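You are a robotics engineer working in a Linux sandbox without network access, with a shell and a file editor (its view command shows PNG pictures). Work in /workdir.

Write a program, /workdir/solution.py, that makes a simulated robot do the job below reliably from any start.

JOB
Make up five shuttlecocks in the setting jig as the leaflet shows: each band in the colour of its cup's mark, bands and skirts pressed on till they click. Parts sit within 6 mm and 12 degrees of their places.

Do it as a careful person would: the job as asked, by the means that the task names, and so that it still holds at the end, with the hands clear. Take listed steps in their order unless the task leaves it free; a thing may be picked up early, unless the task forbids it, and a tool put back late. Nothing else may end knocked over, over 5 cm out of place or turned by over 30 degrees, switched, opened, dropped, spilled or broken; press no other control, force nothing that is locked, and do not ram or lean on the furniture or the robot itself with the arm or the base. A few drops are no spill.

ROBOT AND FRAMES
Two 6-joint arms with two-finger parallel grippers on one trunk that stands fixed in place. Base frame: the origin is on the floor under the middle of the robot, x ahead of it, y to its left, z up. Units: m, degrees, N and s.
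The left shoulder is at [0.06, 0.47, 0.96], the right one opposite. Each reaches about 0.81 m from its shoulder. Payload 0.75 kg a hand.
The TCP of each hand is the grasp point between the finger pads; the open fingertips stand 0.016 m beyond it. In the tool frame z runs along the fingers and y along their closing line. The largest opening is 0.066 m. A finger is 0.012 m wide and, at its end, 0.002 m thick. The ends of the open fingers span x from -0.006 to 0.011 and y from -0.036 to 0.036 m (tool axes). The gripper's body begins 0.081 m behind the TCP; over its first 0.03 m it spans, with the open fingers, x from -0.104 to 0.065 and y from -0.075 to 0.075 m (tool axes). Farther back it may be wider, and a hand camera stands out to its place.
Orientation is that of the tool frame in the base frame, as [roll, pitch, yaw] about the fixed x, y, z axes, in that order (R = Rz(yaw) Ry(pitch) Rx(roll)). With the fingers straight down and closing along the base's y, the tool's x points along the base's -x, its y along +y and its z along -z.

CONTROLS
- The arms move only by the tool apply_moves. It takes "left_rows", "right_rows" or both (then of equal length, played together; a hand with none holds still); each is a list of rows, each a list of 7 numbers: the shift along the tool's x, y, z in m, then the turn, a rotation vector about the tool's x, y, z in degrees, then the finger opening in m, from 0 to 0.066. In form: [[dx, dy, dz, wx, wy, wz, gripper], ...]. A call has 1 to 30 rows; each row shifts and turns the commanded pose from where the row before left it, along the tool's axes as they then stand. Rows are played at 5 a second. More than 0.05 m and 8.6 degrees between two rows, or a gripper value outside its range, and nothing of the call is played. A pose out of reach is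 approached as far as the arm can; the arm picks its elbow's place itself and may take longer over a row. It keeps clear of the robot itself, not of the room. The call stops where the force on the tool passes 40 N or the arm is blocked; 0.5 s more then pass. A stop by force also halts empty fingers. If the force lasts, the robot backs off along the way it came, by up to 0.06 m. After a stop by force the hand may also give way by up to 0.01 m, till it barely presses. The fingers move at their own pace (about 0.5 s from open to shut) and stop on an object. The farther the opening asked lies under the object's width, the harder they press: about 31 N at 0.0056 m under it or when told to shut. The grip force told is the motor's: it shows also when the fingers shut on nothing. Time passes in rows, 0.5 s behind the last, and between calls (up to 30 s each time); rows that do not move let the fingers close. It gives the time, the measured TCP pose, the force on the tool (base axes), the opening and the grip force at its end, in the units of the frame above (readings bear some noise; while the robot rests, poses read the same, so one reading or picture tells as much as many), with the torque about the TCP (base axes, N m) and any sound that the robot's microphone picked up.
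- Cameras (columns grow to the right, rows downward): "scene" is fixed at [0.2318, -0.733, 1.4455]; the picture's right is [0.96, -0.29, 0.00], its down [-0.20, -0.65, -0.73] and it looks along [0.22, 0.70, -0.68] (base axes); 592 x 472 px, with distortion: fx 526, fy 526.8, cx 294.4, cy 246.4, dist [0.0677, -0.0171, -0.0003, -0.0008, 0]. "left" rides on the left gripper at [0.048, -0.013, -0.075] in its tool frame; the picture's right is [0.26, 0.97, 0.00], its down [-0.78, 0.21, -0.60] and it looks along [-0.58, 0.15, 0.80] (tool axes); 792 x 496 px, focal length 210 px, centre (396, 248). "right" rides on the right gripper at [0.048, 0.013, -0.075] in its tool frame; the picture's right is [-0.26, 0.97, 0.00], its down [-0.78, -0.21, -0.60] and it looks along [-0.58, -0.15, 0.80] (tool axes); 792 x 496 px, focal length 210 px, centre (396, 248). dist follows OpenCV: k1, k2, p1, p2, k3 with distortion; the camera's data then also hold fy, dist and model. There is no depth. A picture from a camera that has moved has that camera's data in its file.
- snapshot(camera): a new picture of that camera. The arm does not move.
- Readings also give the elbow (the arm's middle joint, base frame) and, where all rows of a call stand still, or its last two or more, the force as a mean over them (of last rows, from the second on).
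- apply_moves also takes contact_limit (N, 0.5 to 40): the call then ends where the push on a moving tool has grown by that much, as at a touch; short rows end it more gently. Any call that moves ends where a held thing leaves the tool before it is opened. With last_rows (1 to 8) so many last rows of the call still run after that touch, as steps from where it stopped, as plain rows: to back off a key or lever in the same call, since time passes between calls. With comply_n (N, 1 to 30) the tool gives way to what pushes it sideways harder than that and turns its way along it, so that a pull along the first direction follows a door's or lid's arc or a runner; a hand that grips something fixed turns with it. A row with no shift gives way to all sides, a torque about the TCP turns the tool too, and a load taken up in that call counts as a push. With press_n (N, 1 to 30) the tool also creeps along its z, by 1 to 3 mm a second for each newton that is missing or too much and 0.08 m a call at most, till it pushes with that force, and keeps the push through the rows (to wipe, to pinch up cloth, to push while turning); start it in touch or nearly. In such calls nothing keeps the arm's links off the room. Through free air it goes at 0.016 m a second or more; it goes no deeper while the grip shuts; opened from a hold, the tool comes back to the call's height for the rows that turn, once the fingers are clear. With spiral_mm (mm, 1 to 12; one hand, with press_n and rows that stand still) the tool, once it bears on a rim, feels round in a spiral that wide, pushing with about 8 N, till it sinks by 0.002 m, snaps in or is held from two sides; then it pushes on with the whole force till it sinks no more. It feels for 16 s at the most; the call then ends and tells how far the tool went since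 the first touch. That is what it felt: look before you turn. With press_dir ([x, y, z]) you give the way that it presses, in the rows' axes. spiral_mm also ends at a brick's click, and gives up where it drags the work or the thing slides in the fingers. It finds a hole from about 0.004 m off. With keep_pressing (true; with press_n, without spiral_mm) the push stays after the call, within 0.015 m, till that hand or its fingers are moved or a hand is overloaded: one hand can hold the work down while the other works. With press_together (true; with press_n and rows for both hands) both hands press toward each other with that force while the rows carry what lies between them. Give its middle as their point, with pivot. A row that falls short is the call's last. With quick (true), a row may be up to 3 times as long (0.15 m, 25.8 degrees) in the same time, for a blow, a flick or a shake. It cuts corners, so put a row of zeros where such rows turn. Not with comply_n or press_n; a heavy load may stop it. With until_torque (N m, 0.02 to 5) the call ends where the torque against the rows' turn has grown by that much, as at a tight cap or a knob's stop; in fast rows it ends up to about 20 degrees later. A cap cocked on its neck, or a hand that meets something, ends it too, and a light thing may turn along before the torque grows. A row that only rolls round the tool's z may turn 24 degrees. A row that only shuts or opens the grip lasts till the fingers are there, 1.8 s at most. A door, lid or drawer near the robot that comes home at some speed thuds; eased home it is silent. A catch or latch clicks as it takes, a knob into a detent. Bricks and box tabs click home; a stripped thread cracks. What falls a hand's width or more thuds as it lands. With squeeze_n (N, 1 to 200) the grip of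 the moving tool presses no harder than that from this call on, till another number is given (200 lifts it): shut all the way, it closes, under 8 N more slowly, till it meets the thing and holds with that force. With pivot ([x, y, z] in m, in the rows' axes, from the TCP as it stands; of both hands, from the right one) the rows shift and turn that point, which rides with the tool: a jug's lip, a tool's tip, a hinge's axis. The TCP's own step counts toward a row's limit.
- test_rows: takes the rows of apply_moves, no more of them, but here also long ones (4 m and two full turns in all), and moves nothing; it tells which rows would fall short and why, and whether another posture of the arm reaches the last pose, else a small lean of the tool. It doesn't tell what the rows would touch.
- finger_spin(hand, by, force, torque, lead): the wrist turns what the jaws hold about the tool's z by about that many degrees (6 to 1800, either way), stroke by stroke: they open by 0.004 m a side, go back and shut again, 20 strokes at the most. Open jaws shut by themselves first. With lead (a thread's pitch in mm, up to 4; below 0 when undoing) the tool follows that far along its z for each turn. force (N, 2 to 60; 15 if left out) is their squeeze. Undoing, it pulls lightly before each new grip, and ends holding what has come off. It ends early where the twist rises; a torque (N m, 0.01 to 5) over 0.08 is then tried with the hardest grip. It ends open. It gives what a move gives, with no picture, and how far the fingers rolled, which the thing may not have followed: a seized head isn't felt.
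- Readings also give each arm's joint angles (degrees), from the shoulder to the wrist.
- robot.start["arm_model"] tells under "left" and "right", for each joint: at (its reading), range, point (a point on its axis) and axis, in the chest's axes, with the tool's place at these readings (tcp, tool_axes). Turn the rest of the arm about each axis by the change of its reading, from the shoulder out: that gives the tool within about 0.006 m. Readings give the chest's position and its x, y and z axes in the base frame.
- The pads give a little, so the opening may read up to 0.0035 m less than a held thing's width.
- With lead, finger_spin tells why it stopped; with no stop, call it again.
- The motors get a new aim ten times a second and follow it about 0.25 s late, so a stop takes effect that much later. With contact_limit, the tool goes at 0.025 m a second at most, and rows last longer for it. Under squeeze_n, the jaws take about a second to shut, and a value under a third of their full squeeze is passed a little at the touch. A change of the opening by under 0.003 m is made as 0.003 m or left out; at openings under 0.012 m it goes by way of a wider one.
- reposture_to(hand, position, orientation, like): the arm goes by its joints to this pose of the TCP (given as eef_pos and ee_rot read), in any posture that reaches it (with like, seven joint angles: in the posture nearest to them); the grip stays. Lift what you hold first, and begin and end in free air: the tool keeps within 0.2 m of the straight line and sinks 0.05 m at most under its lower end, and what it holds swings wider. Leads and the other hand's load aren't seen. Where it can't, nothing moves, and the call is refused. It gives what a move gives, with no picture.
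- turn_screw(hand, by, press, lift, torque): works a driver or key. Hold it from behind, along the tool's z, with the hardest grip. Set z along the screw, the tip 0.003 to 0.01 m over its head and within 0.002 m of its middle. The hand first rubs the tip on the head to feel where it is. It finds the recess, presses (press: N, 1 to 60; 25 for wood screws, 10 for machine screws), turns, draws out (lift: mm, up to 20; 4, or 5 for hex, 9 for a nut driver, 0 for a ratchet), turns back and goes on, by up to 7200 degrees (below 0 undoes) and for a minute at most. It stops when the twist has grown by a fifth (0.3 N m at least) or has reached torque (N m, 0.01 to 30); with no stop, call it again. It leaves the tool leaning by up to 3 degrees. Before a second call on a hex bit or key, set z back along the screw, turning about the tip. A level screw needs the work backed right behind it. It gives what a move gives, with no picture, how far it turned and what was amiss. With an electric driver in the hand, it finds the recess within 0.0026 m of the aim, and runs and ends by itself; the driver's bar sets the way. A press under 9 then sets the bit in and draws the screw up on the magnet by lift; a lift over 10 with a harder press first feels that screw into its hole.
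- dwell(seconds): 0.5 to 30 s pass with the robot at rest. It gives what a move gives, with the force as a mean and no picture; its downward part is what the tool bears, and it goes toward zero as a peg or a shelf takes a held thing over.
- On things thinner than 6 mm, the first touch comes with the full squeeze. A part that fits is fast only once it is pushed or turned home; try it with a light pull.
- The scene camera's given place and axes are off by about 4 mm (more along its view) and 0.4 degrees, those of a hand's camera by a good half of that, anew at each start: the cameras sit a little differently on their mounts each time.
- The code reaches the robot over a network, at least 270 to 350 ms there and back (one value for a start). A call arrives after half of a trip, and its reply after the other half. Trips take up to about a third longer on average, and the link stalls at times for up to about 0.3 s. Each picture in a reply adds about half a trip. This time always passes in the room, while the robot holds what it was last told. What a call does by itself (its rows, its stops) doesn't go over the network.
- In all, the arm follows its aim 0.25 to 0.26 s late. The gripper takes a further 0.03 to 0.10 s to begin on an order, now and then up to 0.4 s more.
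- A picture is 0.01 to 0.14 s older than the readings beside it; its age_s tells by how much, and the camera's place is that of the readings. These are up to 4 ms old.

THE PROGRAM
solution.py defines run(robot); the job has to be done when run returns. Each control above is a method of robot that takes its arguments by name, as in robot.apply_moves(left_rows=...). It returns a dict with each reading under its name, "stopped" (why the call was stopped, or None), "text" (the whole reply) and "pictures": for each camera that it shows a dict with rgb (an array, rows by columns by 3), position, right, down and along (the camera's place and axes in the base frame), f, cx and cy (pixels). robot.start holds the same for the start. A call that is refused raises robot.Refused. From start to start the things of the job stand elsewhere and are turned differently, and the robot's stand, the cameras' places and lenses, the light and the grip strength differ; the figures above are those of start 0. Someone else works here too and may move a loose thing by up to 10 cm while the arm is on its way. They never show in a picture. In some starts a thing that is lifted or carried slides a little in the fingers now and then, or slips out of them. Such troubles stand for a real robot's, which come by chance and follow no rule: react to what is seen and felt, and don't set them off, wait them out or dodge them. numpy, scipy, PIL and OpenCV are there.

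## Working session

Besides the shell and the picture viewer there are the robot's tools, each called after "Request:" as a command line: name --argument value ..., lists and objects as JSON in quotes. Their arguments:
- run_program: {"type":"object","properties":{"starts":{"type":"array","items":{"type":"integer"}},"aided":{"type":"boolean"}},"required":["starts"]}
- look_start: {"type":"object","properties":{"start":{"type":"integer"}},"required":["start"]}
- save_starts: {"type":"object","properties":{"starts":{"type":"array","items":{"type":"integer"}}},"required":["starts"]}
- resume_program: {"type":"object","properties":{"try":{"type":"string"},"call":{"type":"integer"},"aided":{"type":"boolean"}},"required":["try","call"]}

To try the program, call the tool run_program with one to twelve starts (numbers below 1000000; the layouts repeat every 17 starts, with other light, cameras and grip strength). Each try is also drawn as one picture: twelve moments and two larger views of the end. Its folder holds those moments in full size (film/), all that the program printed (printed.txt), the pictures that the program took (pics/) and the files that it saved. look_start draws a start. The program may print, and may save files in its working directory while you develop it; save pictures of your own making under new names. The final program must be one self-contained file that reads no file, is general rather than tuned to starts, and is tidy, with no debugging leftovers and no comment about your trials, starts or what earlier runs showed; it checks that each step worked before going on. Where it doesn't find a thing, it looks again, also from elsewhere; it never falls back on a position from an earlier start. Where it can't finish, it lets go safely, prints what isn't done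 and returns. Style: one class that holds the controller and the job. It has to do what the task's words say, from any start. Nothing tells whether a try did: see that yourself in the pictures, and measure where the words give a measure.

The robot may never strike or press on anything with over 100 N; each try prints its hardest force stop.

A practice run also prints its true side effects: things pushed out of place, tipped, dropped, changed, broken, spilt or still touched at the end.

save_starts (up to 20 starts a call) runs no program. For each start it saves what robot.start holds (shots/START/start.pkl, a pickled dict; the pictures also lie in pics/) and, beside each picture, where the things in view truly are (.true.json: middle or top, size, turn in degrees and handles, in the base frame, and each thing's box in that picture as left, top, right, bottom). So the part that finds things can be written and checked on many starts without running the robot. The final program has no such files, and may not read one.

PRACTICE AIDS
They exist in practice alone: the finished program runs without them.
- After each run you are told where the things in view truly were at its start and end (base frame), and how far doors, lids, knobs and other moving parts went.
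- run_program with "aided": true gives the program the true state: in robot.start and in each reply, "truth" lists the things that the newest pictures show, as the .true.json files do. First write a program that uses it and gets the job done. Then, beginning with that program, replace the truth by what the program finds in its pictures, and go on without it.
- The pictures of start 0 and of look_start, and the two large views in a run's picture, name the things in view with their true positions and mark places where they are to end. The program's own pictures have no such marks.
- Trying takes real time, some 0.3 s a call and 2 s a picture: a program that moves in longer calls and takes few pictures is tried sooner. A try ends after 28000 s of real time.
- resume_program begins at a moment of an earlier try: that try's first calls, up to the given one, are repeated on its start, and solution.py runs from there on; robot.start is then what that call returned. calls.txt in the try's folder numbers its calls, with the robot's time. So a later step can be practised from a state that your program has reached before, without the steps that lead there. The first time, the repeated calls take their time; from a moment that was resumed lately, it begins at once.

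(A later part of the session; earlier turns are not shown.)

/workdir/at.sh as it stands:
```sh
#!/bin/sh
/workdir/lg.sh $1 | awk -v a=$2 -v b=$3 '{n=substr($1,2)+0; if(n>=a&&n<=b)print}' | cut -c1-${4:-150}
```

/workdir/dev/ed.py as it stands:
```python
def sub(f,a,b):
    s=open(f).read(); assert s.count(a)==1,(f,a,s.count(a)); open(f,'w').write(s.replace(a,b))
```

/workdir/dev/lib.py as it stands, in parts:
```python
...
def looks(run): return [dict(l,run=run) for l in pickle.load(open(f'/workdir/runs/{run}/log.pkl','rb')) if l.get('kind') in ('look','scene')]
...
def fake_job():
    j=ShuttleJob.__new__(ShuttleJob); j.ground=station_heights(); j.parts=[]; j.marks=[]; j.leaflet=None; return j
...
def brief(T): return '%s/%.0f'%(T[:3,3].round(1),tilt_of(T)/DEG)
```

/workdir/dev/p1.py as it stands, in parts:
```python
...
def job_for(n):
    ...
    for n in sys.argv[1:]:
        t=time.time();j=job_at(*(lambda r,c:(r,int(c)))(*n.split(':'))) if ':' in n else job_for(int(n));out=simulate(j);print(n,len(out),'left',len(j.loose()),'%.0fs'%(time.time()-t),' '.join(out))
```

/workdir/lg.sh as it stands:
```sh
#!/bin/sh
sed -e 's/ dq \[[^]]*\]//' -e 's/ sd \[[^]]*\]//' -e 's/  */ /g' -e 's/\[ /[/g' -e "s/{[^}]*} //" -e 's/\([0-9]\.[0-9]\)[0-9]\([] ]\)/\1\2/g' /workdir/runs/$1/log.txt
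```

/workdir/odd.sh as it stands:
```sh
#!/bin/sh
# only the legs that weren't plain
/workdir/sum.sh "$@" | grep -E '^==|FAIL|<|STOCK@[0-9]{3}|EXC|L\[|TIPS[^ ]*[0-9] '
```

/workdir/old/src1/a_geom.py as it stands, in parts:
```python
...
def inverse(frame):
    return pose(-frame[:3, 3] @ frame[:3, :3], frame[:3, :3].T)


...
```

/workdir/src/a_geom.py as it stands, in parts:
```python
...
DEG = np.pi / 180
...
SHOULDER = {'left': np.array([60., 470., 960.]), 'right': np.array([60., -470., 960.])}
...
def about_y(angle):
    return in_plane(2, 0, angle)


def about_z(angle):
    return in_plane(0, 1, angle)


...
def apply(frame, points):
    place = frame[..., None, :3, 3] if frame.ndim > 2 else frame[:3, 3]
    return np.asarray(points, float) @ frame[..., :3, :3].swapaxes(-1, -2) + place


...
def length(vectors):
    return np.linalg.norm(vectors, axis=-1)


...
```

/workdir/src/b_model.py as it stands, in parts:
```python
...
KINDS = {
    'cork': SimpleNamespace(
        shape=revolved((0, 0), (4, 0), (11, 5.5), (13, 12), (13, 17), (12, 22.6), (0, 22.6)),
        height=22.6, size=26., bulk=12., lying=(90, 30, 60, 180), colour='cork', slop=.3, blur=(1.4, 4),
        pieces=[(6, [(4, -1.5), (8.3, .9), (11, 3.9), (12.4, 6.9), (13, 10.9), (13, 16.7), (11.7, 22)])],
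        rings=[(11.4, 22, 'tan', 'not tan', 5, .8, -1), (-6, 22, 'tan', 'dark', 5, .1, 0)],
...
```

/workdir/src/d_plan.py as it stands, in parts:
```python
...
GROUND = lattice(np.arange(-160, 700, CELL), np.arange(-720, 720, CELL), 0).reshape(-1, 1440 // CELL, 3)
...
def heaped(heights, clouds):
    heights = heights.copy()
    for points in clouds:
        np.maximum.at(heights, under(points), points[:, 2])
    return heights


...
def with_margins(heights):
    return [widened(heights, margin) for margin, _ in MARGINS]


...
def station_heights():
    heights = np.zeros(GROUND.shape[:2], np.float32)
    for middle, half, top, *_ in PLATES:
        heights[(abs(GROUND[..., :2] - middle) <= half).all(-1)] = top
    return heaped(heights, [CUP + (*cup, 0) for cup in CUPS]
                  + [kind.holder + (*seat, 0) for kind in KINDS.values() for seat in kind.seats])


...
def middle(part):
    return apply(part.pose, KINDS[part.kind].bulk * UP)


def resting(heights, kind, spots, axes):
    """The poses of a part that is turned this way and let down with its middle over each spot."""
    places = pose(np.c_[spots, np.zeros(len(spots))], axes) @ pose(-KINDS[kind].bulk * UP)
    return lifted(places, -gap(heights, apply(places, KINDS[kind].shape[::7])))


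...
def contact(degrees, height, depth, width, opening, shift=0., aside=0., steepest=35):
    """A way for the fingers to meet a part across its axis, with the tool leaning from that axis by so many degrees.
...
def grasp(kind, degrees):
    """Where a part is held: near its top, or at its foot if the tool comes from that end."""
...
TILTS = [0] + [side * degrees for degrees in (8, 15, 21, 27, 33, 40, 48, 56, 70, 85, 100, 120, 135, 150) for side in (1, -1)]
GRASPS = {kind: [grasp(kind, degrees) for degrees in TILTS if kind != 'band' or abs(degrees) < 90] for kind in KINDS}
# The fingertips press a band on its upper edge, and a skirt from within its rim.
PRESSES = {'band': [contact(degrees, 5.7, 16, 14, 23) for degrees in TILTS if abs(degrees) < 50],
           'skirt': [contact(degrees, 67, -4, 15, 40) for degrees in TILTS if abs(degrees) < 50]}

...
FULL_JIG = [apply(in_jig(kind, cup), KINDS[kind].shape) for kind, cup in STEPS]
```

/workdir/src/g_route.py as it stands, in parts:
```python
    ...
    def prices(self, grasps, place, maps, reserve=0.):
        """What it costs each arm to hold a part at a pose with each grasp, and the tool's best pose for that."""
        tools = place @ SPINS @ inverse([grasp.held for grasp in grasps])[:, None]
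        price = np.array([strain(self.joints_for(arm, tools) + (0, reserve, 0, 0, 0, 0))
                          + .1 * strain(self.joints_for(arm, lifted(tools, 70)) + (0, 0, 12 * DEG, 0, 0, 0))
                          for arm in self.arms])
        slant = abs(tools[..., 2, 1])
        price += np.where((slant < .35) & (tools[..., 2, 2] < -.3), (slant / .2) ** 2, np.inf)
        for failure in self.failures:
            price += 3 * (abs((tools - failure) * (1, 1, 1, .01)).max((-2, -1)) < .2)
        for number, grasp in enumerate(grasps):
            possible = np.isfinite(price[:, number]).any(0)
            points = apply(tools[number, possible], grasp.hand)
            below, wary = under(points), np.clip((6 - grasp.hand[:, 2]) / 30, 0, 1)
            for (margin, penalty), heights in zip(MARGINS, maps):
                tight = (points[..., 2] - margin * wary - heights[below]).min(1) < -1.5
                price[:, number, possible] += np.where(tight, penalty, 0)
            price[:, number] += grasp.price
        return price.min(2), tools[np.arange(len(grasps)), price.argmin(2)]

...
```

View /workdir/runs/021_start20/film.png

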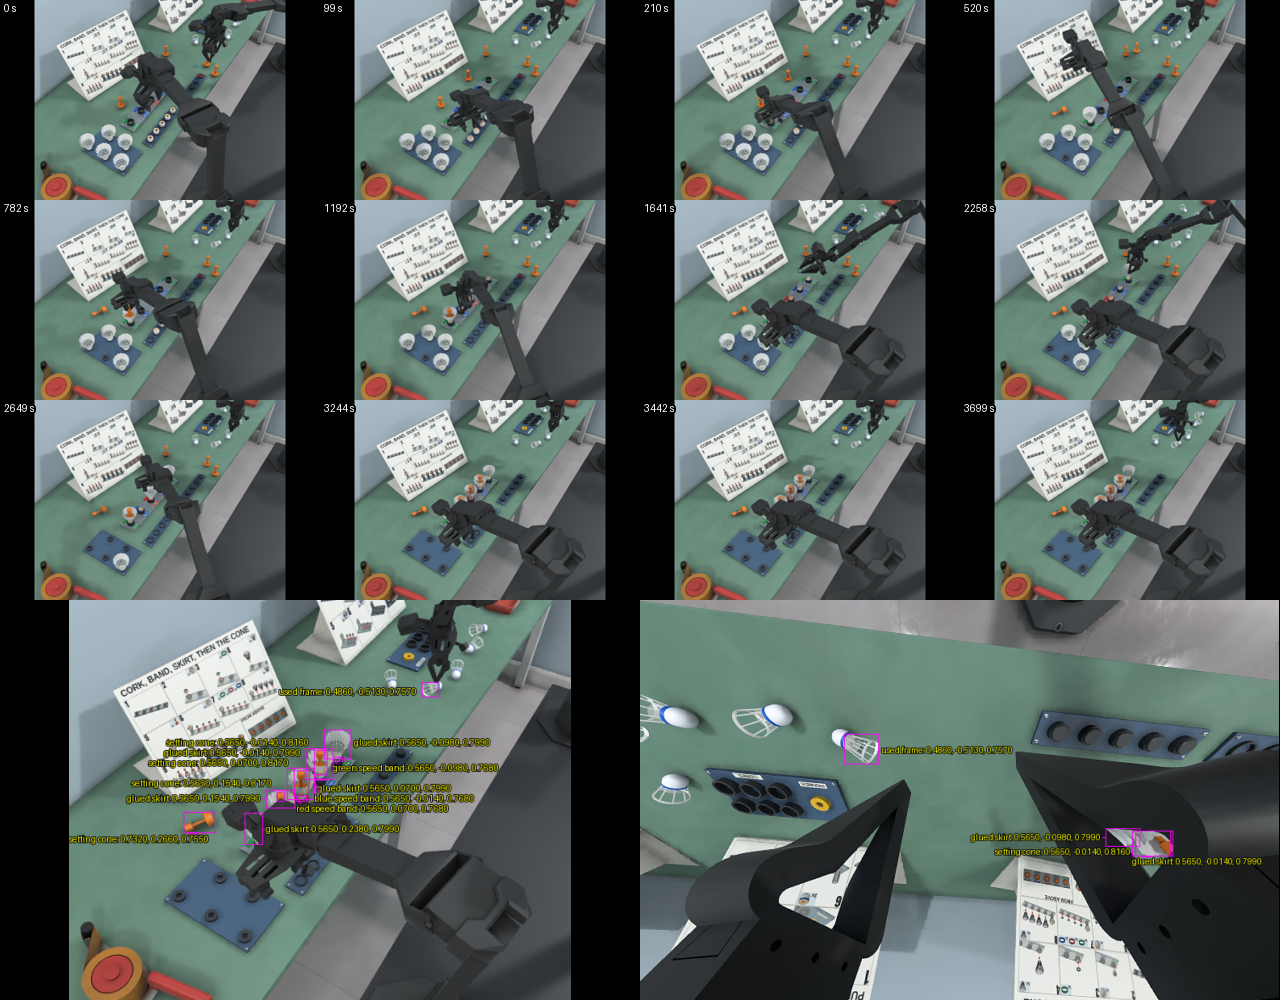

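```bash
cd /workdir && cp -r src old/src_021 && cat >> dev/lib.py <<'E'

def job_log(run,n):
    "the job as it stood at the first look from call n on, without pictures"
    L=looks(run);l=next(l for l in L if l['n']>=n and l['kind']=='look');j=fake_job();j.failures=[];j.station=l['station'];j.marks=['green','blue','red','blue','green']
    j.arms=[SimpleNamespace(name=k,errors=[x for x in L if x.get('hand')==k and x['n']<=l['n']][-1]['errors']) for k in SHOULDER]
    x,y,_=np.moveaxis(apply(inverse(l['leaflet']),GROUND),-1,0);j.leaflet=l['leaflet']
    j.ground=np.maximum(station_heights(),np.clip(1.74*(x+8),0,262)*(abs(y)<222)*(x<220)).astype(np.float32)
    j.parts=[SimpleNamespace(**p) for p in l['parts']];return j
E
sed -i 's/j=job_at(/j=job_log(/' dev/p1.py
cat > dev/cv.py <<'E'
"coverage of lying parts: cv.py kind start [full]"
from p1 import *
kind,n=sys.argv[1],int(sys.argv[2]);j=job_for(n);j.parts=[]
H=heaped(j.ground,FULL_JIG) if len(sys.argv)>3 else j.ground;maps=with_margins(H)
print(kind,n,'leaflet',j.leaflet[:2,3])
ys=np.arange(-400,401,100)
print('   ',*['%6d'%y for y in ys])
for x in (-40,55,200,230,260,290,320):
    row=[]
    for y in ys:
        s=''
        for h in range(0,360,60):
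            P=resting(j.ground,kind,np.array([(x,y)],float),about_z(h*DEG)@about_y(KINDS[kind].lying[0]*DEG))[0]
            if middle(SimpleNamespace(pose=P,kind=kind))[2]>45: s+=' ';continue
            p=j.prices(GRASPS[kind],P,maps)[0].min();s+='#' if np.isinf(p) else str(min(9,int(p/2)))
        row.append(s)
    print('%3d'%x,*row)
E
export OMP_NUM_THREADS=1; cd dev; (time python cv.py cone 20) > /tmp/a 2>&1 & (python cv.py cone 1 > /tmp/b 2>&1); wait; cat /tmp/a /tmp/b
```

```text
cone 20 leaflet [360. -36.]
      -400   -300   -200   -100      0    100    200    300    400
-40 001111 111111 110111 110111 111101 111101 011111 011111 011111
 55 011111 111111 111131 111##1 112111 112111 111111 011111 011111
200 111111 112112 11#21# #2#### ##2##4 1#11#2 1211#1 111111 111011
230 111112 11#11# 12#11# ####3# ###### 1#11#2 1#11#1 121111 111011
260 112112 12#11# 23#11# ###### ###### 2#11#3 1#11#2 121121 1210#2
290 12#11# 13#11#  ##2## ###### ###### ###### 1#11#3 1#11#2 1#1012
320 1##0## # #1##   #1#   ####   ##### ###### ###1## 1##0## 1##0##

real	0m3.291s
user	0m2.961s
sys	0m0.165s
cone 1 leaflet [340. 160.]
      -400   -300   -200   -100      0    100    200    300    400
-40 011113 #11111 231111 521111 110111 111101 111110 011110 011111
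 55 011111 001111 121111 111111 111111 111111 111111 011110 011111
200 111111 111111 111111 111531 112112 121111 111111 111111 111111
230 111111 111111 111111 112111 111111 121111 111111 111111 111111
260 111111 111111 111111 112112 21111# 2#1111 121121 111111 111111
290 111011 111111 112111 11#11# 22211# 2#1122 1#11#1 121121 111111
320 111031 111112 112112 1 #11#   #41    14#    11#    112  14311 
```

```bash
cd /workdir && cat dev/ed.py && python - <<'E'
import sys;sys.path.insert(0,'dev')
from ed import sub
sub('src/d_plan.py',"""GRASPS = {kind: [grasp(kind, degrees) for degrees in TILTS if kind != 'band' or abs(degrees) < 90] for kind in KINDS}
""","""GRASPS = {kind: [grasp(kind, degrees) for degrees in TILTS if kind != 'band' or abs(degrees) < 90] for kind in KINDS}
# A lying cone can also be taken by its neck, which stands clear of the table.
GRASPS['cone'] += [contact(degrees, 33, 12, 7, 20) for degrees in TILTS if 50 < abs(degrees) < 125]
""")
sub('src/g_route.py',"(slant < .35)","(slant < .75)")
E
export OMP_NUM_THREADS=1; cd dev; (python cv.py cone 20;python cv.py cone 20 f) > /tmp/a 2>&1 & (python cv.py skirt 20; python cv.py cork 20 ) > /tmp/b 2>&1; wait; cat /tmp/a /tmp/b
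```

```text
def sub(f,a,b):
    s=open(f).read(); assert s.count(a)==1,(f,a,s.count(a)); open(f,'w').write(s.replace(a,b))
cone 20 leaflet [360. -36.]
      -400   -300   -200   -100      0    100    200    300    400
-40 001111 001111 100111 110111 111101 111100 011110 011110 011111
 55 011111 111111 111111 110111 111101 111111 111111 011111 011111
200 111111 112112 113113 529125 4621#4 131132 121121 111111 111011
230 111111 113113 125115 ###52# ###7## 151152 131131 111011 111011
260 112112 123114 23#119 ###### ###### 2911#3 141132 121121 121012
290 123013 135115  ##158 ###### ###### ##51## 151153 131032 131012
320 145036 # 813#   #15   ####   ##### ###### ##318# 163054 153034
cone 20 leaflet [360. -36.]
      -400   -300   -200   -100      0    100    200    300    400
-40 001111 001111 100111 110111 111101 111100 111110 011110 011111
 55 011111 111111 111111 110112 111112 121112 121111 111111 011111
200 111111 112112 324313 ###### ###### ###### #3295# 111111 111011
230 111111 113113 526315 ###### ###### ###### 732744 111011 111011
260 112112 123114 33#219 ###### ###### ###### 351653 121121 121012
290 123013 135115  ##3#8 ###### ###### ###### 251563 131032 131012
320 145036 # 813#   #25   ####   ##### ###### ##338# 163054 153034
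skirt 20 leaflet [360. -36.]
      -400   -300   -200   -100      0    100    200    300    400
-40 001011 000001 000101 100101 110100 010100 010000 001010 001010
 55 001011 001000 001101 110101 110101 010110 010010 001010 011010
200 011011 111011 113013 ###21# #811## 131031 111011 011011 011011
230 111011 113013 325115 #4#62# ##45## 351153 131031 111011 011011
260 113012 115013 229117 ###### ###### #71192 131051 121031 111011
290 123013 225015 22# 5# ###### ###### ##52#2 #51052 131032 132032
320 335035 2371 #        ##  ## ###### ###### 3#5073 353053 #35053
cork 20 leaflet [360. -36.]
      -400   -300   -200   -100      0    100    200    300    400
-40 001111 001111 121121 121121 111101 111111 011111 011110 011111
 55 001011 001111 111111 111101 110101 111111 011110 011010 011011
200 111011 112011 11#11# ####3# ###### 1#21#1 121022 121011 111011
230 111011 11#11# 11#11# ###### ###### 1#11#1 1#11#1 111011 122034
260 112012 12#11# 22#12# ###### ###### 2#22#2 1#11#2 121021 111011
290 12#02# 12#12# ###### ###### ###### ###### 1#21#2 1#20#2 122022
320 2##1## ###### ###### ###### ###### ###### ###### 2##1## ###0##
```

```bash
cd /workdir && V=1 ./sum.sh 021_start30 | head -14 | cut -c1-1100
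```

```text
== 021_start30
 STOCK@36 missing [] (cork, [-0 229 11]/0, true [-0 -0 0]/0)
36 L cork [-0 229 11] g0 >0 L[0.7 0.1 -0.4] [-0.1 1.2] q0.8 w23.2 T[-0.2 -0.4 1.6]/1 P-1.9/3 ok T[0. 0. 0.3]/0
67 L band green [0 -122 16] g21 >0 L[-0.9 0.3 0.3] [-0.6 1.7] q0.6 w26.1 P5.9/3 L[-0.7 0.1 0.1] [1. 0.4] q0.5 w26.1 P5.3/3 L[-0.4 0.2 0.] [1.8 -0.5] q0.5 w26.1 P5.5/3 L[-0.4 0.1 -0.2] [0.9 0.1] q0.5 w26.1 P5.6/3 L[-0.8 0.2 0.3] [2.1 0.1] q0.6 w26.1 P5.5/3 L[-0.6 0.3 0.1] [1.3 -0.1] q0.5 w26.1 P5.5/3 FAILED >[0 -122 16] L[-0.3 -0. -0.4] [0.3 0.6] q0.5 w26.1 P3.2/3 L[3.1 1.6 -2.7] [2.6 -7.9] q0.4 w26.1 SLID P83.8/0 L[1.9 -0.8 -3.] [-3. 4.6] q0.6 w26.1 P90.8/0 L[1.4 -0.8 -2.4] [-2.4 4.9] q0.6 w26.1 P50.9/0 L[1.2 -0.7 -2.2] [-2.2 5.1] q0.6 w26.1 P63.5/0 L[1.3 -0.7 -2.3] [-2.3 4.9] q0.6 w26.1 P66.8/0 FAILED >[57 -25 0] L[1.2 -0.8 -2.2] [-2.1 5.] q0.6 w26.1 P42.8/3 L[1.3 -0.8 -2.4] [-1.3 4.5] q0.6 w26.1 P44.1/0 L[1.4 -0.9 -2.3] [-2.4 4.] q0.6 w26.1 P40.8/3 L[1.9 -1. -3.] [-2.4 5.] q0.6 w26.1 SLID P48.4/3 L[-1.5 -0.2 1.5] [-1.2 1.3] q0.7 w26.1 P46.8/3 L[-1.9 -0.1 1.8] [-1.1 0.5] q0.6 w26.1 P33.2/3 FAILED >[57 -0 0] L[-1.5 0. 1.4] [-2. 1.1] q0.6 w26.1 P32.1/3 L[-0.6 -0.3 0.4] [-0.2 -0.4] q0.5 w26.1 P45.3/3 L[-1.7 0.1 1.8] [0.1 1.1] q0.6 w26.1 P26.6/3 L[-0.6 -0.3 0.5] [-1.9 0.1] q0.5 w26.1 P3
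454 L band green [0 -170 16] g33 >0 L[-0.9 0.3 0.1] [3.5 -3.5] q0.7 w26.1 T[0.3 -0.4 0.6]/1 P-0.1/27 ok <518 STOP ['stopped in row 5 (left hand): the force on the tool passed its limit at 40 N (the readings are from after the stop); the commanded pose is now the measured on> TIPS-3.3/30  L1 FAILED T[4. 1. 4.1]/20 STOCK@547 missing [] (band, [39 -13 0]/0, ) (band, [134 189 27]/14, true [-1 -0 1]/20)
547 L band green [134 189 27]/14 g8 >0 L[-0.5 0.1 -5.8] [-4.5 17.4] q0.5 w25.5 T[-1.4 0.4 1.4]/6 SLID T[-0.6 0.3 7.1]/6 P-3.5/12 ok TIPS4.1/3  L0 FAILED T[-4. 0. 4.1]/17 STOCK@615 missing [] (band, [39 -13 0]/0, ) (band, [126 188 27]/20, true [0 -0 1]/17)
615 L band green [126 188 27]/20 g0 >0 L[-0.2 -0.2 0.6] [-3.7 2.7] q0.6 w25.8 T[0.4 -0.6 1.6]/5 P-2.8/18! ok
648 L skirt [110 392 7] g0 >0 L[-0.2 -0.1 0.1] [-0.2 1.2] q0.4 w60.6 SLID P0.0/3 L[-0.2 -0. 0.7] [0. 2.] q0.5 w60.3 SLID ok TIPS-3.8/15!  L1 ok
702 L cone [70 -118 0] g33 >0 L[-0.9 -0.2 -0.3] [-0. -2.4] q0.7 w16.2 T[1.6 -0.3 1.]/0 P-1.3/3 ok T[0. 0. -0.8]/0
731 L cork [0 168 6] g8 >1 L[-0.1 -0. -1.2] [-0.7 0.4] q0.7 w23.2 T[0.3 0.4 0.2]/0 P-0.4/3 ok T[0. 0. 0.3]/0
766 L cork [0 120 6] g15 >2 L[-0.1 0. -0.7] [-0.2 0.4] q0.9 w23.2 T[0. 0.3 0.4]/1 P4.3/3 L[-0.2 -0.1 -0.6] [0. -2.7] q0.9 w23.2 T[0.8 -0.1 -0.1]/3 P-0.8/3 ok T[0. -0. 0.3]/2
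809 R cork [0 24 6] g27 >3 <822 STOP ['stopped in row 7 (right hand): the held thing left the tool']> FAILED STOCK@851 missing [] (band, [39 -13 0]/0, ) (cork, [-0 23 5]/9, true [0 0 1]/40)
851 R cork [-0 23 5]/9 g27 >3 L[-0.1 -0.5 1.] [4.9 -2.2] q0.8 w24.4 T[0.2 0.6 0.9]/6 SLID T[0.3 0.2 -0.1]/6 P1.4/3 ok T[0. 0. 0.3]/0
888 R cork [0 72 6] g33 >4 L[0.1 0.1 1.1] [1.5 0.8] q0.7 w22.6 T[0.6 0. 1.2]/1 P-2.0/3 ok T[0. 0. 0.3]/2
```

```bash
cd /workdir && ./at.sh 021_start30 30 125 170
```

```text
[30] look r survey innov [-0.3 -0.1 0. ] [0. 0.1 -0. ] 114 0.54
[31] go r at [15.6 -197.6 238.7] err [-0.3 1.9 -1.2] top 240 w 66.1
[32] look r survey innov [0.3 -0.5 -0.3] [-0.1 -0. -0.1] 143 0.60
[33] go r at [84.1 -382.5 237.5] err [-0.3 -0.9 -1.1] top 239 w 66.1
[34] look r survey innov [-0.3 -0.2 -0.2] [-0.1 -0. -0. ] 153 0.57
[35] go r at [-9.5 -399.5 198.8] err [1.5 0.9 0.6] top 237 w 66.1
[36] look r survey innov [0. 0. 0.] [0. 0. 0.] 28 0.60
[36] STOCK missing [] [('cork', '[-0.9 229.1 11. ]/0', 'true [-0.1 -0.1 0.7]/0'), ('cone', '[245.6 -156.6 0. ]/0', 'true [-0.6 -0.4 0.2]/0'), ('cone', '[129.3 -230. 0. ]/
[36] PICK left cork [-0.9 229.1 11. ]/0 grasp 0 q [-26. 41. 93. -4. 45. -2.]
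[37] go r at [-47.8 -453.7 228.2] err [2.1 -1. 0. ] top 228 w 66.1
[39] go l at [2.8 227.2 104.1] err [1.3 -0.3 0.1] top 226 w 38.0
[40] look l cork pick innov [0.1 -0.2 -0.4] [0. 0. -0.] 210 0.79
[40] refine cork [-0.9 229.1 11. ]/0 step [-0.4 -0.1 0. ] [0.1 1.1] q 0.96/133 true [0. -0.1 0.7]/0
[41] go l at [-0.5 228.1 52.4] err [-1.9 -0.7 -2.2] top 104 w 38.0
[42] look l cork pick innov [-0.1 -0.1 0.2] [-0. 0. 0.] 219 0.76
[42] refine cork [-1. 229.1 11. ]/0 step [-0.3 -0. 0.5] [0.1 0.7] q 0.95/180 true [0.2 -0. 0.7]/0
[43] push 0 z 53.9 err [0.4 -0.4 1. ] Fz 1 w 38.0
[44] go l at [-0.3 228. 47. ] err [-1.5 -0.6 0. ] top 54 w 38.0
[45] push 0 z 45.4 err [0.7 0.4 0.7] Fz 3 w 38.0
[46] push 0 z 44.6 err [-0.3 0.3 -0.1] Fz -2 w 38.0
[47] grip l 0 w 23.2 33.3 at [0.9 228.7 44.5]
[48] go l at [-0.8 229.2 54.4] err [-1.8 -0.3 -0. ] top 54 w 23.2
[48] PUT 0 [130. 188. 8.4]/0 q [-24. 64. 48. -3. 67. -0.]
[49] go l at [128.6 188.2 64.2] err [-3.5 -0.4 -1.8] top 74 w 23.2
[50] look l cork put innov [-0.4 0.1 0.4] [0. -0. 0.1] 292 0.91
[50] LOAD [0.7 0.1 -0.4] [-0.1 1.2] q 0.8 w 23.2 true [-0.2 -0.4 1.6]/1 
[51] go l at [133.8 186.3 60.3] err [2.1 -0. 3.4] top 65 w 23.2
[52] push 0 z 54.3 err [-2.4 0.2 -3.5] Fz 3 w 23.2
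[53] push 0 z 52.7 err [2.1 -0.3 -0.2] Fz 2 w 23.2
[54] push 0 z 51.0 err [0.2 0.1 -1.3] Fz -4 w 23.2
[55] push 0 z 48.2 err [-0.8 0. -1.4] Fz -4 w 23.2
[56] push 0 z 47.9 err [0.2 0.2 1. ] Fz 3 w 23.2
[57] push 1 z 46.6 err [0.2 0.1 0.1] Fz 3 w 23.2
[58] push 1 z 44.7 err [-0.4 0.3 -0.5] Fz -1 w 23.2
[59] push 1 z 42.2 err [-0.6 0. -1.1] Fz 4 w 23.2
[60] push 0 z 40.2 err [-0.5 0. -0.6] Fz 2 w 23.2
[61] push 0 z 39.9 err [-0.1 0.1 1.2] Fz 8 w 23.2
[62] push 1 z 40.0 err [-0.2 0.1 1.5] Fz 6 w 23.2
[63] push 3 z 39.9 err [-0. 0.2 1.3] Fz 8 w 23.2
[64] push 0 z 40.1 err [-0. -0.1 0.1] Fz 5 w 23.2
[64] PRESS 14 calls above -1.9 push 3 click False w 23.2
[65] grip l 35 w 35.1 0.1 at [132.6 187.1 39.3]
[66] go l at [133. 187.3 57.6] err [0.3 0.3 -1.6] top 59 w 35.1
[67] look l cork put innov [-0.1 -0.1 -0. ] [0.1 -0. 0. ] 283 0.89
[67] refine cork [130. 188. 8.4]/0 step [2.2 0.8 -1. ] [1.3 -6.1] q 0.88/173 true [-1.2 -0.1 1.3]/0
[67] PUT ok true [0. 0. 0.3]/0
[67] PICK left band green [0. -122. 16.]/0 grasp 21 q [-54. 74. 32. -6. 52. 7.]
[68] go l at [-0.8 -124.4 105.9] err [2.1 -2.2 0.1] top 106 w 38.3
[69] look l band pick innov [-0.5 -0. -0.2] [-0.1 -0. 0.1] 284 0.78
[69] refine band [0. -122. 16.]/0 step [-0.2 0.3 0.6] [-3.6 -1.8] q 0.86/59 
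[69] refine cone [129.3 -230. 0. ]/0 step [-0.4 -0.1 -0.1] [-0.4 -0.7] q 0.78/46 true [-0.8 -0. 0.2]/0
[69] refine cone [70.1 -118.5 0. ]/0 step [-0.2 -0.3 0.2] [-0.9 -1. ] q 0.63/71 true [0.3 -0.3 0.2]/0
[70] go l at [-2.4 -118.7 40.8] err [-3.4 -0.1 -3.7] top 106 w 38.3
[71] look l band pick innov [0.3 0.1 -0. ] [-0. 0. 0.] 206 0.76
[71] refine band [0. -122. 16.]/0 step [-0.3 0.4 0.5] [-4.4 -2.5] q 0.60/72 
[72] push 0 z 42.9 err [0.3 0.9 0.1] Fz 2 w 38.3
[73] go l at [-0.3 -120.2 35.5] err [-0.9 0.7 -0.8] top 43 w 38.3
[74] push 0 z 34.3 err [1.2 0.8 0.2] Fz 2 w 38.3
[75] push 0 z 33.6 err [-0.4 0.8 -0.3] Fz 1 w 38.3
[76] push 0 z 33.5 err [-0.5 0.9 0.2] Fz 3 w 38.3
[77] push 0 z 33.2 err [0.7 -0.5 -0.2] Fz 2 w 38.3
[78] push 0 z 29.9 err [-1.9 0.1 -3.5] Fz -5 w 38.3
[79] push 0 z 36.4 err [1.8 0.3 3. ] Fz -5 w 38.3
[80] push 0 z 26.7 err [-3.1 0.3 -7.4] Fz -4 w 38.3
[81] grip l 0 w 26.4 33.5 at [-1.4 -118.7 26.8]
[82] go l at [-2.1 -117.8 27.8] err [-1.2 -0. -8.9] top 37 w 26.4
[82] PUT 0 [130. 188. 25.]/0 q [-24. 52. 76. -3. 30. -0.]
[83] go l at [127.3 190.7 56.6] err [-0. 1.4 0.8] top 65 w 26.1
[84] look l band put innov [-0.2 0. 0.8] [0.1 0.1 -0.1] 309 0.91
[84] LOAD [-0.9 0.3 0.3] [-0.6 1.7] q 0.6 w 26.1 
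[85] go l at [126.7 190.2 45.7] err [-0.3 0.7 -1.1] top 57 w 26.1
[86] push 0 z 43.4 err [-0.3 0.5 0.3] Fz 4 w 26.1
[87] push 0 z 42.7 err [0.4 0.6 0.7] Fz 4 w 26.1
[88] push 0 z 41.5 err [-0.4 -0.4 0.2] Fz 3 w 26.1
[89] push 0 z 42.0 err [0.5 -0.2 1.9] Fz 3 w 26.1
[90] push 1 z 41.8 err [1. -0.3 1.2] Fz 4 w 26.1
[91] push 3 z 41.7 err [1.1 -0.2 1.3] Fz 8 w 26.1
[92] push 0 z 42.0 err [-0.7 -0.2 0.4] Fz -5 w 26.1
[92] PRESS 8 calls above 5.9 push 3 click False w 26.1
[93] go l at [127. 188.9 50.7] err [0.1 0. 0.6] top 50 w 26.1
[94] look l band put innov [-0.1 -0.2 -0.3] [-0. 0.1 0. ] 304 0.91
[94] LOAD [-0.7 0.1 0.1] [1. 0.4] q 0.5 w 26.1 
[95] go l at [126. 190. 46.1] err [-0.9 0.2 -0.6] top 50 w 26.1
[96] push 0 z 45.2 err [0.5 0.4 1.6] Fz 3 w 26.1
[97] push 0 z 42.6 err [-0.2 -0.6 -0.2] Fz 3 w 26.1
[98] push 0 z 42.2 err [0.1 -0.3 -0.1] Fz 2 w 26.1
[99] push 0 z 41.4 err [0.4 0.7 0.6] Fz 5 w 26.1
[100] push 0 z 41.4 err [-0. 0.7 1.4] Fz 4 w 26.1
[101] push 1 z 41.4 err [0.8 0.5 1.4] Fz 6 w 26.1
[102] push 3 z 41.1 err [1. 0.3 1.1] Fz 7 w 26.1
[103] push 0 z 41.4 err [-0.5 0.1 0.3] Fz -0 w 26.1
[103] PRESS 9 calls above 5.3 push 3 click False w 26.1
[104] go l at [127.7 189.3 49.7] err [0.4 -0.1 -0.3] top 50 w 26.1
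[105] look l band put innov [-0. -0. 0.] [-0. 0. 0.] 297 0.91
[105] LOAD [-0.4 0.2 0. ] [1.8 -0.5] q 0.5 w 26.1 
[106] go l at [127.9 189.4 47.3] err [0.2 0. 0.5] top 50 w 26.1
[107] push 0 z 45.5 err [-0.4 0.2 0.7] Fz 4 w 26.1
[108] push 0 z 44.1 err [-0.1 -0. 1.1] Fz 4 w 26.1
[109] push 0 z 44.1 err [-0.1 -0. 1.3] Fz 4 w 26.1
[110] push 0 z 44.1 err [-0.1 -0. 1.3] Fz 1 w 26.1
[111] push 0 z 42.8 err [-0.6 0.1 -0. ] Fz 2 w 26.1
[112] push 0 z 42.3 err [-0.4 0.3 0.9] Fz 4 w 26.1
[113] push 1 z 41.4 err [-0. -0.4 0.5] Fz 5 w 26.1
[114] push 1 z 41.4 err [0.3 -0.4 1.4] Fz 6 w 26.1
[115] push 3 z 41.3 err [0.8 -0.1 1.3] Fz 6 w 26.1
[116] push 0 z 42.6 err [1.4 -0.2 1.4] Fz -0 w 26.1
[116] PRESS 11 calls above 5.5 push 3 click False w 26.1
[117] go l at [129.1 188.6 51.5] err [-0.6 0.1 0.4] top 51 w 26.1
[118] look l band put innov [0. 0. 0.1] [0. -0. 0.] 306 0.91
[118] LOAD [-0.4 0.1 -0.2] [0.9 0.1] q 0.5 w 26.1 
[119] go l at [125.8 189.8 46.2] err [-0.1 0.3 -0.5] top 52 w 26.1
[120] push 0 z 43.9 err [-0.2 0.5 0.1] Fz 4 w 26.1
[121] push 0 z 44.4 err [2. 0.5 1.9] Fz 4 w 26.1
[122] push 1 z 42.4 err [-0.3 -0.4 -0.6] Fz 2 w 26.1
[123] push 1 z 41.5 err [0.3 -0.3 0.5] Fz 4 w 26.1
[124] push 1 z 41.5 err [0.6 -0.2 1.4] Fz 3 w 26.1
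[125] push 3 z 41.4 err [0.6 -0.1 1.3] Fz 6 w 26.1
```

```bash
cd /workdir && ./at.sh 021_start30 148 215 220
```

```text
[148] push 1 z 41.3 err [1.1 0.2 1.3] Fz 5 w 26.1
[149] push 3 z 41.3 err [1.2 0.2 1.4] Fz 2 w 26.1
[150] push 0 z 41.6 err [-1.9 0.5 0.3] Fz -5 w 26.1
[150] PRESS 9 calls above 5.5 push 3 click False w 26.1
[151] go l at [128. 188.6 52.3] err [1.8 -0.1 2.2] top 50 w 26.1
[151] PUT FAILED 
[152] go l at [127.8 188.8 61.1] err [-0.3 0.1 -1.2] top 62 w 26.1
[152] PUT None [0. -122. 16.]/0 q [-54. 74. 33. -6. 51. 7.]
[153] go l at [-2.8 -117.7 42.7] err [-1.7 -0.2 -3.9] top 61 w 26.1
[154] look l band put innov [-0.1 0.1 -0.2] [-0.1 0. 0.1] 204 0.75
[154] LOAD [-0.3 -0. -0.4] [0.3 0.6] q 0.5 w 26.1 
[155] go l at [-2.3 -117.6 34.6] err [-1.4 0.4 -3.1] top 43 w 26.1
[156] push 0 z 36.0 err [0.1 0.5 2.2] Fz 3 w 26.1
[157] push 0 z 36.0 err [0.1 0.5 2.2] Fz 2 w 26.1
[158] push 0 z 36.0 err [0.1 0.5 2.2] Fz 3 w 26.1
[159] push 0 z 35.9 err [0.5 -0.2 2.1] Fz 1 w 26.1
[160] push 0 z 35.8 err [0.5 -0.3 2. ] Fz 3 w 26.1
[161] push 0 z 35.8 err [0.5 -0.3 2. ] Fz 3 w 26.1
[162] push 0 z 36.0 err [0.9 -0.2 2.2] Fz 2 w 26.1
[163] push 0 z 33.0 err [-1.4 -0.2 -1.6] Fz 0 w 26.1
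[164] push 0 z 34.3 err [0.8 -0.1 2.7] Fz 2 w 26.1
[165] push 1 z 34.5 err [-1.7 -0.3 1.6] Fz -3 w 26.1
[166] push 3 z 30.3 err [-2.2 0.3 -2.8] Fz 3 w 26.1
[167] push 0 z 30.2 err [-1.9 0.5 1.3] Fz 4 w 26.1
[168] push 1 z 30.3 err [-0.8 0.4 1.6] Fz 6 w 26.4
[169] push 3 z 29.9 err [-0.3 0.3 1. ] Fz 7 w 26.4
[170] push 0 z 30.9 err [-0.4 0.2 0.9] Fz -6 w 26.1
[170] PRESS 16 calls above 3.2 push 3 click False w 26.1
[171] go l at [-0.5 -120. 45.9] err [2.2 0. 4.2] top 42 w 26.1
[172] look l band put innov [-0. -0.3 -0.3] [-0. 0. 0.] 209 0.77
[172] LOAD [3.1 1.6 -2.7] [2.6 -7.9] q 0.4 w 26.1 SLID 
[174] go l at [-5.5 -124. 79.7] err [8.1 -5.3 38.4] top 46 w 26.1
[175] push 0 z 90.3 err [-4.9 -2.6 13.1] Fz -3 w 26.1
[176] push 0 z 90.8 err [-7.3 -2. 3. ] Fz -4 w 26.1
[177] push 0 z 95.5 err [-7.2 -2.3 7.2] Fz -4 w 26.1
[178] push 0 z 95.1 err [-8.5 -1.3 2.1] Fz -4 w 26.1
[179] push 0 z 98.0 err [-6.2 2.5 5.4] Fz -3 w 26.1
[180] push 0 z 105.5 err [-7.4 -5.9 9.9] Fz -3 w 26.1
[181] push 0 z 114.1 err [-8.3 -1.2 11.2] Fz -4 w 26.1
[182] push 0 z 115.8 err [-10.2 1.1 3. ] Fz -4 w 26.1
[183] push 0 z 122.4 err [0.3 -1.4 6.7] Fz -4 w 26.1
[183] PRESS 11 calls above 83.8 push 0 click False w 26.1
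[184] go l at [-10.5 -113.3 158.6] err [2.6 -2.5 32.2] top 126 w 26.1
[185] look l band put innov [3.5 3.2 -1.5] [0.2 -0.7 0.7] 226 0.61
[185] LOAD [1.9 -0.8 -3. ] [-3. 4.6] q 0.6 w 26.1 
[187] go l at [-1. -116.5 60. ] err [4.8 2.4 18.6] top 157 w 26.1
[188] push 0 z 79.0 err [-1. -4. 21.5] Fz 1 w 26.1
[189] push 0 z 80.8 err [-6.1 1.4 4.3] Fz -3 w 26.1
[190] push 0 z 83.0 err [-7.3 -2.2 4.7] Fz -5 w 26.1
[191] push 0 z 94.0 err [-5.5 -3.1 13.5] Fz -1 w 26.1
[192] push 0 z 103.5 err [-6.4 -0.7 12. ] Fz -2 w 26.1
[193] push 0 z 104.7 err [-9. -2.6 3.7] Fz -5 w 26.1
[194] push 0 z 121.2 err [-6.9 -1.2 19. ] Fz 0 w 26.1
[195] push 0 z 121.8 err [-11.1 2.3 2. ] Fz -2 w 26.1
[196] push 0 z 137.1 err [1.4 -0.5 15.3] Fz -3 w 26.1
[196] PRESS 11 calls above 90.8 push 0 click False w 26.1
[197] go l at [-5.8 -109.5 169.7] err [1.4 0.7 28.7] top 141 w 26.1
[198] look l band put innov [-2.6 3. -0.7] [0.1 0.5 0.4] 292 0.74
[198] LOAD [1.4 -0.8 -2.4] [-2.4 4.9] q 0.6 w 26.1 
[200] go l at [-4.2 -123.7 73.7] err [9. -2.5 32.2] top 169 w 26.1
[201] push 0 z 76.1 err [-5.9 -1.4 4.9] Fz -4 w 26.1
[202] push 0 z 75.9 err [-6.2 1.2 2.4] Fz -3 w 26.1
[203] push 0 z 76.2 err [-5.2 -1. 2.8] Fz -3 w 26.1
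[204] push 0 z 79.8 err [-5.5 -1. 6. ] Fz -3 w 26.1
[205] push 0 z 78.2 err [-6.3 1.1 1. ] Fz -3 w 26.1
[206] push 0 z 82.7 err [-5.4 -4.8 6.9] Fz -2 w 26.1
[207] push 0 z 81.2 err [-7.2 -0.6 1.1] Fz -4 w 26.1
[208] push 0 z 89.3 err [-5.5 -2.1 9.5] Fz -3 w 26.1
[209] push 0 z 111.0 err [2.4 -4.4 21.7] Fz -3 w 26.1
[209] PRESS 11 calls above 50.9 push 0 click False w 26.1
[210] go l at [-13.2 -122.6 141.6] err [2.3 -3.1 26.7] top 115 w 26.1
[211] look l band put innov [-0.3 2.9 -0.3] [0.2 0. 0.3] 293 0.75
[211] LOAD [1.2 -0.7 -2.2] [-2.2 5.1] q 0.6 w 26.1 
[213] go l at [-4.3 -116.9 61.6] err [3.9 0.1 20.2] top 141 w 26.1
[214] push 0 z 75.7 err [-1.6 -3.7 16.6] Fz 0 w 26.1
[215] push 0 z 72.4 err [-7.2 -0.2 -0.8] Fz -5 w 26.1
```

```bash
cd /workdir && sed -n 171,177p runs/021_start30/calls.txt | cut -c1-900; cd dev; cat > /tmp/q.py <<'E'
from lib import *
for l in looks('021_start30'):
    if 150<l['n']<460 and l['kind']=='look': print(l['n'],(l['q']/DEG).round(1),brief(l['T0']))
E
PYTHONPATH=. python /tmp/q.py | head -30; cd ..; ./at.sh 021_start30 385 456 200 | grep -v '] push' | head -50
```

```text
171 389.0 s apply_moves
172 389.4 s snapshot
173 396.6 s apply_moves
174 399.5 s apply_moves
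175 405.4 s apply_moves
176 408.0 s apply_moves
177 409.4 s apply_moves
[387] PRESS 12 calls above 33.3 push 3 click False w 26.1
[388] go l at [51.6 -0.2 81.1] err [5.2 -0.9 20.2] top 61 w 26.1
[389] look l band put innov [-0. -0.2 0.3] [-0. 0. -0.] 375 0.78
[389] LOAD [-1. -0.2 0.9] [-1.3 0.5] q 0.6 w 26.1 
[390] go l at [50.9 1.6 40.3] err [3.4 -2. 12.8] top 81 w 26.1
[401] PRESS 12 calls above 22.7 push 3 click False w 26.1
[402] go l at [53.5 -2.8 71.3] err [5.7 -1.2 19.6] top 52 w 26.1
[403] look l band put innov [-0. 0.1 0. ] [0. 0. -0.] 370 0.78
[403] LOAD [-0.4 -0.4 0.3] [-1.2 -1. ] q 0.5 w 26.1 
[404] go l at [50. 1.7 38.1] err [1.3 -1.1 10.5] top 71 w 26.1
[415] PRESS 12 calls above 20.6 push 3 click False w 26.1
[416] go l at [53.3 -4.4 77.1] err [4.6 -2. 18.3] top 59 w 26.1
[416] PUT FAILED 
[417] go l at [52.4 -5. 81.7] err [-0.2 -1.1 4.6] top 77 w 26.1
[427] PRESS 11 calls above 21.3 push 1 click False w 26.1
[428] grip l 38 w 38.3 0.1 at [55.3 -6.3 106.5]
[429] go l at [55.4 -9.8 143.4] err [2.6 -2.4 16.9] top 127 w 38.3
[429] SURVEY
[430] go l at [-49.9 354.9 237.2] err [1. 0.1 9.1] top 228 w 38.3
[433] go l at [-6.3 378. 192.8] err [0.5 1.9 -6.1] top 228 w 66.1
[434] look l survey innov [0.2 -1.1 -0.4] [-0.2 0. -0.1] 155 0.96
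[435] go l at [82.8 369.3 190.9] err [-1.1 0.2 -5.9] top 197 w 66.1
[436] look l survey innov [-0.1 -0.1 0.6] [-0. -0. -0.1] 218 0.78
[437] go l at [37. 221.2 235. ] err [-0.4 2.9 -2.1] top 237 w 66.1
[438] look l survey innov [-0. -0.2 -0.3] [-0. 0. -0.1] 285 0.80
[439] go l at [-14.7 186.1 123.1] err [-2.2 -0.4 -4.9] top 235 w 66.1
[440] look l survey innov [-0.4 0.2 -0.4] [0. 0.1 -0. ] 224 0.69
[441] go l at [-25.4 91.8 121.5] err [-0.6 0.3 -5.5] top 127 w 66.1
[442] look l survey innov [-0.1 -0.2 -0.2] [0. 0. 0.] 266 0.70
[443] go l at [-50.8 354.7 226.8] err [0.3 0.1 -0.9] top 228 w 66.1
[445] go r at [-27. -141.6 122. ] err [1.3 -3. 2.2] top 225 w 66.1
[446] look r survey innov [-0. -0. 0.] [0.1 0.1 -0.1] 179 0.63
[447] go r at [-12.1 -247. 120.5] err [2. -1.6 1.3] top 122 w 66.1
[448] look r survey innov [-0.1 -0.1 -0. ] [-0. 0. -0.] 116 0.60
[449] go r at [18. -199.1 242.4] err [0.5 -0.3 3. ] top 239 w 66.1
[450] look r survey innov [0.6 0.1 0.1] [-0. -0.1 0. ] 137 0.62
[451] go r at [85.9 -381. 241.2] err [1.8 0. 2.6] top 242 w 66.1
[452] look r survey innov [-0.2 -0.2 -0.3] [0. 0.1 -0. ] 142 0.60
[453] go r at [-8.7 -400.4 201.5] err [2. -0.2 3.2] top 241 w 66.1
[454] look r survey innov [0. 0. 0.] [0. 0. 0.] 36 0.69
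[454] refine cork [130. 188. 8.4]/0 step [-0.5 0.1 -0.9] [0.2 1.8] q 0.78/307 true [0.1 -0.1 1.2]/0
[454] STOCK missing [] [('cone', '[245.6 -156.5 0. ]/0', 'true [-0.6 -0.5 0.2]/0'), ('cone', '[129.3 -229.9 0. ]/0', 'true [-1.3 -0.1 0.2]/0'), ('cone', '[240.5 -352.4 0. ]/0', 'true [-0.5 0.4 0.2]/0'
[454] PICK left band green [0. -170. 16.]/0 grasp 33 q [-56. 76. 31. -6. 38. 5.]
[455] go r at [-48.8 -451.7 230.6] err [1.5 1.2 2.3] top 228 w 66.1Traceback (most recent call last):
  File "/tmp/q.py", line 1, in <module>
    from lib import *
  File "/workdir/dev/lib.py", line 2, in <module>
    _src=''.join(open(f).read() for f in sorted(glob.glob('/workdir/src/[a-y]_*.py')));open('/tmp/all.py','w').write(_src);exec(compile(_src,'/tmp/all.py','exec'))
                                                                                                                           ~~~~^^^^^^^^^^^^^^^^^^^^^^^^^^^^^^^^^^^^
  File "/tmp/all.py", line 11, in <module>
    import cv2
ModuleNotFoundError: No module named 'cv2'
```

```bash
cd /workdir/dev; export OMP_NUM_THREADS=1; cat > q.py <<'E'
from lib import *
s=pickle.load(open('/workdir/shots/1/start.pkl','rb'))
print([(j['at'],j['range']) for j in s['arm_model']['left']['joints']] if isinstance(s['arm_model']['left'],dict) and 'joints' in s['arm_model']['left'] else s['arm_model']['left'])
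for l in looks('021_start30'):
    if 150<l['n']<260 and l['kind']=='look': print(l['n'],(l['q']/DEG).round(1),brief(l['T0']))
import re
E=[];
for f in sorted(glob.glob('/workdir/runs/0[12][0179]_*/log.txt')):
    if f[14:17]<'017': continue
    prev=None
    for l in open(f):
        m=re.search(r'PICK (left|right) (\w+).* q \[(.*?)\]',l)
        if m: kind=m.group(2);q=np.array(m.group(3).split(),float)
        m=re.search(r'\] push .*err \[(.*?)\]',l)
        if m: prev=np.array(m.group(1).split(),float)
        if re.search(r'\] grip \w 0 ',l): E.append((kind,q[2],*prev))
K=np.array([e[0] for e in E]);A=np.array([e[1:] for e in E])
for lo,hi in((0,35),(35,45),(45,60),(60,180)):
    B=A[(A[:,0]>=lo)&(A[:,0]<hi)];print(lo,len(B),'z',np.percentile(B[:,3],[0,5,50,95,100]),'xy',np.percentile(length(B[:,1:3]),[50,95,100]))
E
python q.py
```

```text
{'at': [53.39, 23.41, 0.0, 61.48, -0.03, 96.14, 53.11], 'range': [[-175.0, 175.0], [-104.0, 70.0], [0.0, 0.0], [2.0, 178.0], [-175.0, 175.0], [-105.0, 126.0], [-175.0, 175.0]], 'point': [[0.06, 0.47, -0.0481], [0.06, 0.47, 0.0], [0.06, 0.47, 0.0], [0.1637, 0.3305, 0.2516], [0.2825, 0.1706, 0.2695], [0.3419, 0.0906, 0.2784], [0.3408, 0.0922, 0.1736]], 'axis': [[0.0, 0.0, -1.0], [0.8027, 0.5964, 0.0], [0.0, 0.0, 0.0], [0.8027, 0.5964, 0.0], [-0.5941, 0.7995, -0.0891], [0.8026, 0.5965, 0.0005], [0.0103, -0.0147, 0.9998]], 'slides': [False, False, False, False, False, False, False], 'tcp': [0.3399, 0.0935, 0.0787], 'tool_axes': [[-0.9999, 0.004, 0.0096], [0.0041, 0.9999, 0.0146], [-0.0095, 0.0147, -0.9998]]}
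154 [-54.   72.5  32.7  -5.7  53.4   6.7] [  -2.8 -117.7   42.7]/160
172 [-54.   72.3  32.7  -5.5  52.6   6.7] [  -0.5 -120.    45.9]/159
185 [-53.7  70.8  12.8  -7.5  79.2   7.2] [ -10.5 -113.3  158.6]/164
198 [-53.2  69.6  12.8  -7.8  80.4   7.2] [  -5.8 -109.5  169.7]/164
211 [-54.6  72.5  12.8  -7.7  76.7   7.5] [ -13.2 -122.6  141.6]/163
224 [-54.6  71.4  12.8  -7.7  77.8   7.3] [ -13.7 -119.5  152.8]/163
239 [-44.3  68.5  41.1  -8.2  56.8   6.2] [ 49.8 -23.4  33.7]/167
253 [-44.2  63.3  40.   -8.1  60.5   5.7] [ 54.3 -29.2  93.4]/165Traceback (most recent call last):
  File "/workdir/dev/q.py", line 16, in <module>
    if re.search(r'\] grip \w 0 ',l): E.append((kind,q[2],*prev))
                                               ^^^^^^^^^^^^^^^^^
TypeError: Value after * must be an iterable, not NoneType
```

```bash
cd /workdir/dev; export OMP_NUM_THREADS=1; sed -i "s/if re.search(r'\\\\\] grip \\\\w 0 ',l):/if prev is not None and re.search(r'\\\\] grip \\\\w 0 ',l):/; /^s=pickle/d; /^print(\[(j/d; /^for l in looks/d; /if 150</d" q.py; python q.py; cd ..; ./odd.sh 021_start17 021_start24 | cut -c1-700
```

```text
0 73 z [-7.4  -2.98 -0.3   1.2   1.7 ] xy [0.51 1.19 3.11]
35 56 z [-3.   -1.98 -0.1   1.27  2.6 ] xy [0.45 1.08 5.06]
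45 45 z [-2.6  -2.08 -0.1   1.    1.8 ] xy [0.45 0.66 1.25]
60 248 z [-2.8  -1.16 -0.1   0.7   1.1 ] xy [0.45 0.71 1.3 ]
== 021_start17
70 L band green [0 -122 16] g27 >0 L[0.1 -0.1 -1.1] [0.3 -1.1] q0.7 w26.1 P5.6/3 L[-0.1 -0.1 -0.9] [0.1 -2.1] q0.7 w26.1 P0.1/12! ok
136 L skirt [65 276 7]/70 g48 >0 L[1.1 0.1 2.7] [1. -1.1] q0.1 w60.6 T[1.7 5.8 5.6]/4 P0.2/3 L[2.6 0. -3.7] [0.9 -13.] q0.1 w60.6 T[1.8 6.2 5.9]/3 FAILED STOCK@188 missing [] (skirt, [101 178 18]/80, true [0 -0 0]/80)
== 021_start24
258 L cork [-11 27 22]/103 g100 >[57 -13 13] L[7.4 -0.4 3.3] [0.2 3.1] q0.6 w27.0 T[-1.1 0.6 -0.7]/42 SLID T[-2.3 4. 6.5]/42 P-6.8/1 ok T[-3. 1.3 0.]/40
288 R cork [54 -11 12]/90 g40  FAILED STOCK@320 missing [] (cork, [45 -28 8]/72, true [-0 0 0]/40)
320 R cork [45 -28 8]/72 g100 >[57 -412 13] L[8.8 1.2 3.3] [-1.7 14.6] q0.5 w27.3 T[-1.9 -0.5 0.8]/55 SLID T[-0.7 -3.9 8.9]/55 P-7.1/1 FAILED T[-1. -7.3 0.]/40 STOCK@381 missing [] (cork, [46 -402 14]/107, true [-0 0 1]/40)
381 R cork [46 -402 14]/107 g70 >[48 -341 13] L[0.3 0.1 -0.5] [0.2 8.5] q0.5 w27.3 T[-0.6 -0.8 1.]/35 SLID T[-0.3 -1.2 0.9]/35 P-1.5/3 ok T[1.5 1.5 -1.]/51
415 R cork [50 -337 12]/89 g33  FAILED STOCK@446 missing [] (cork, [52 -355 4]/52, true [0 0 1]/51)
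975 R cone [171 -223 0] g27  FAILED STOCK@1003 missing [] 
```

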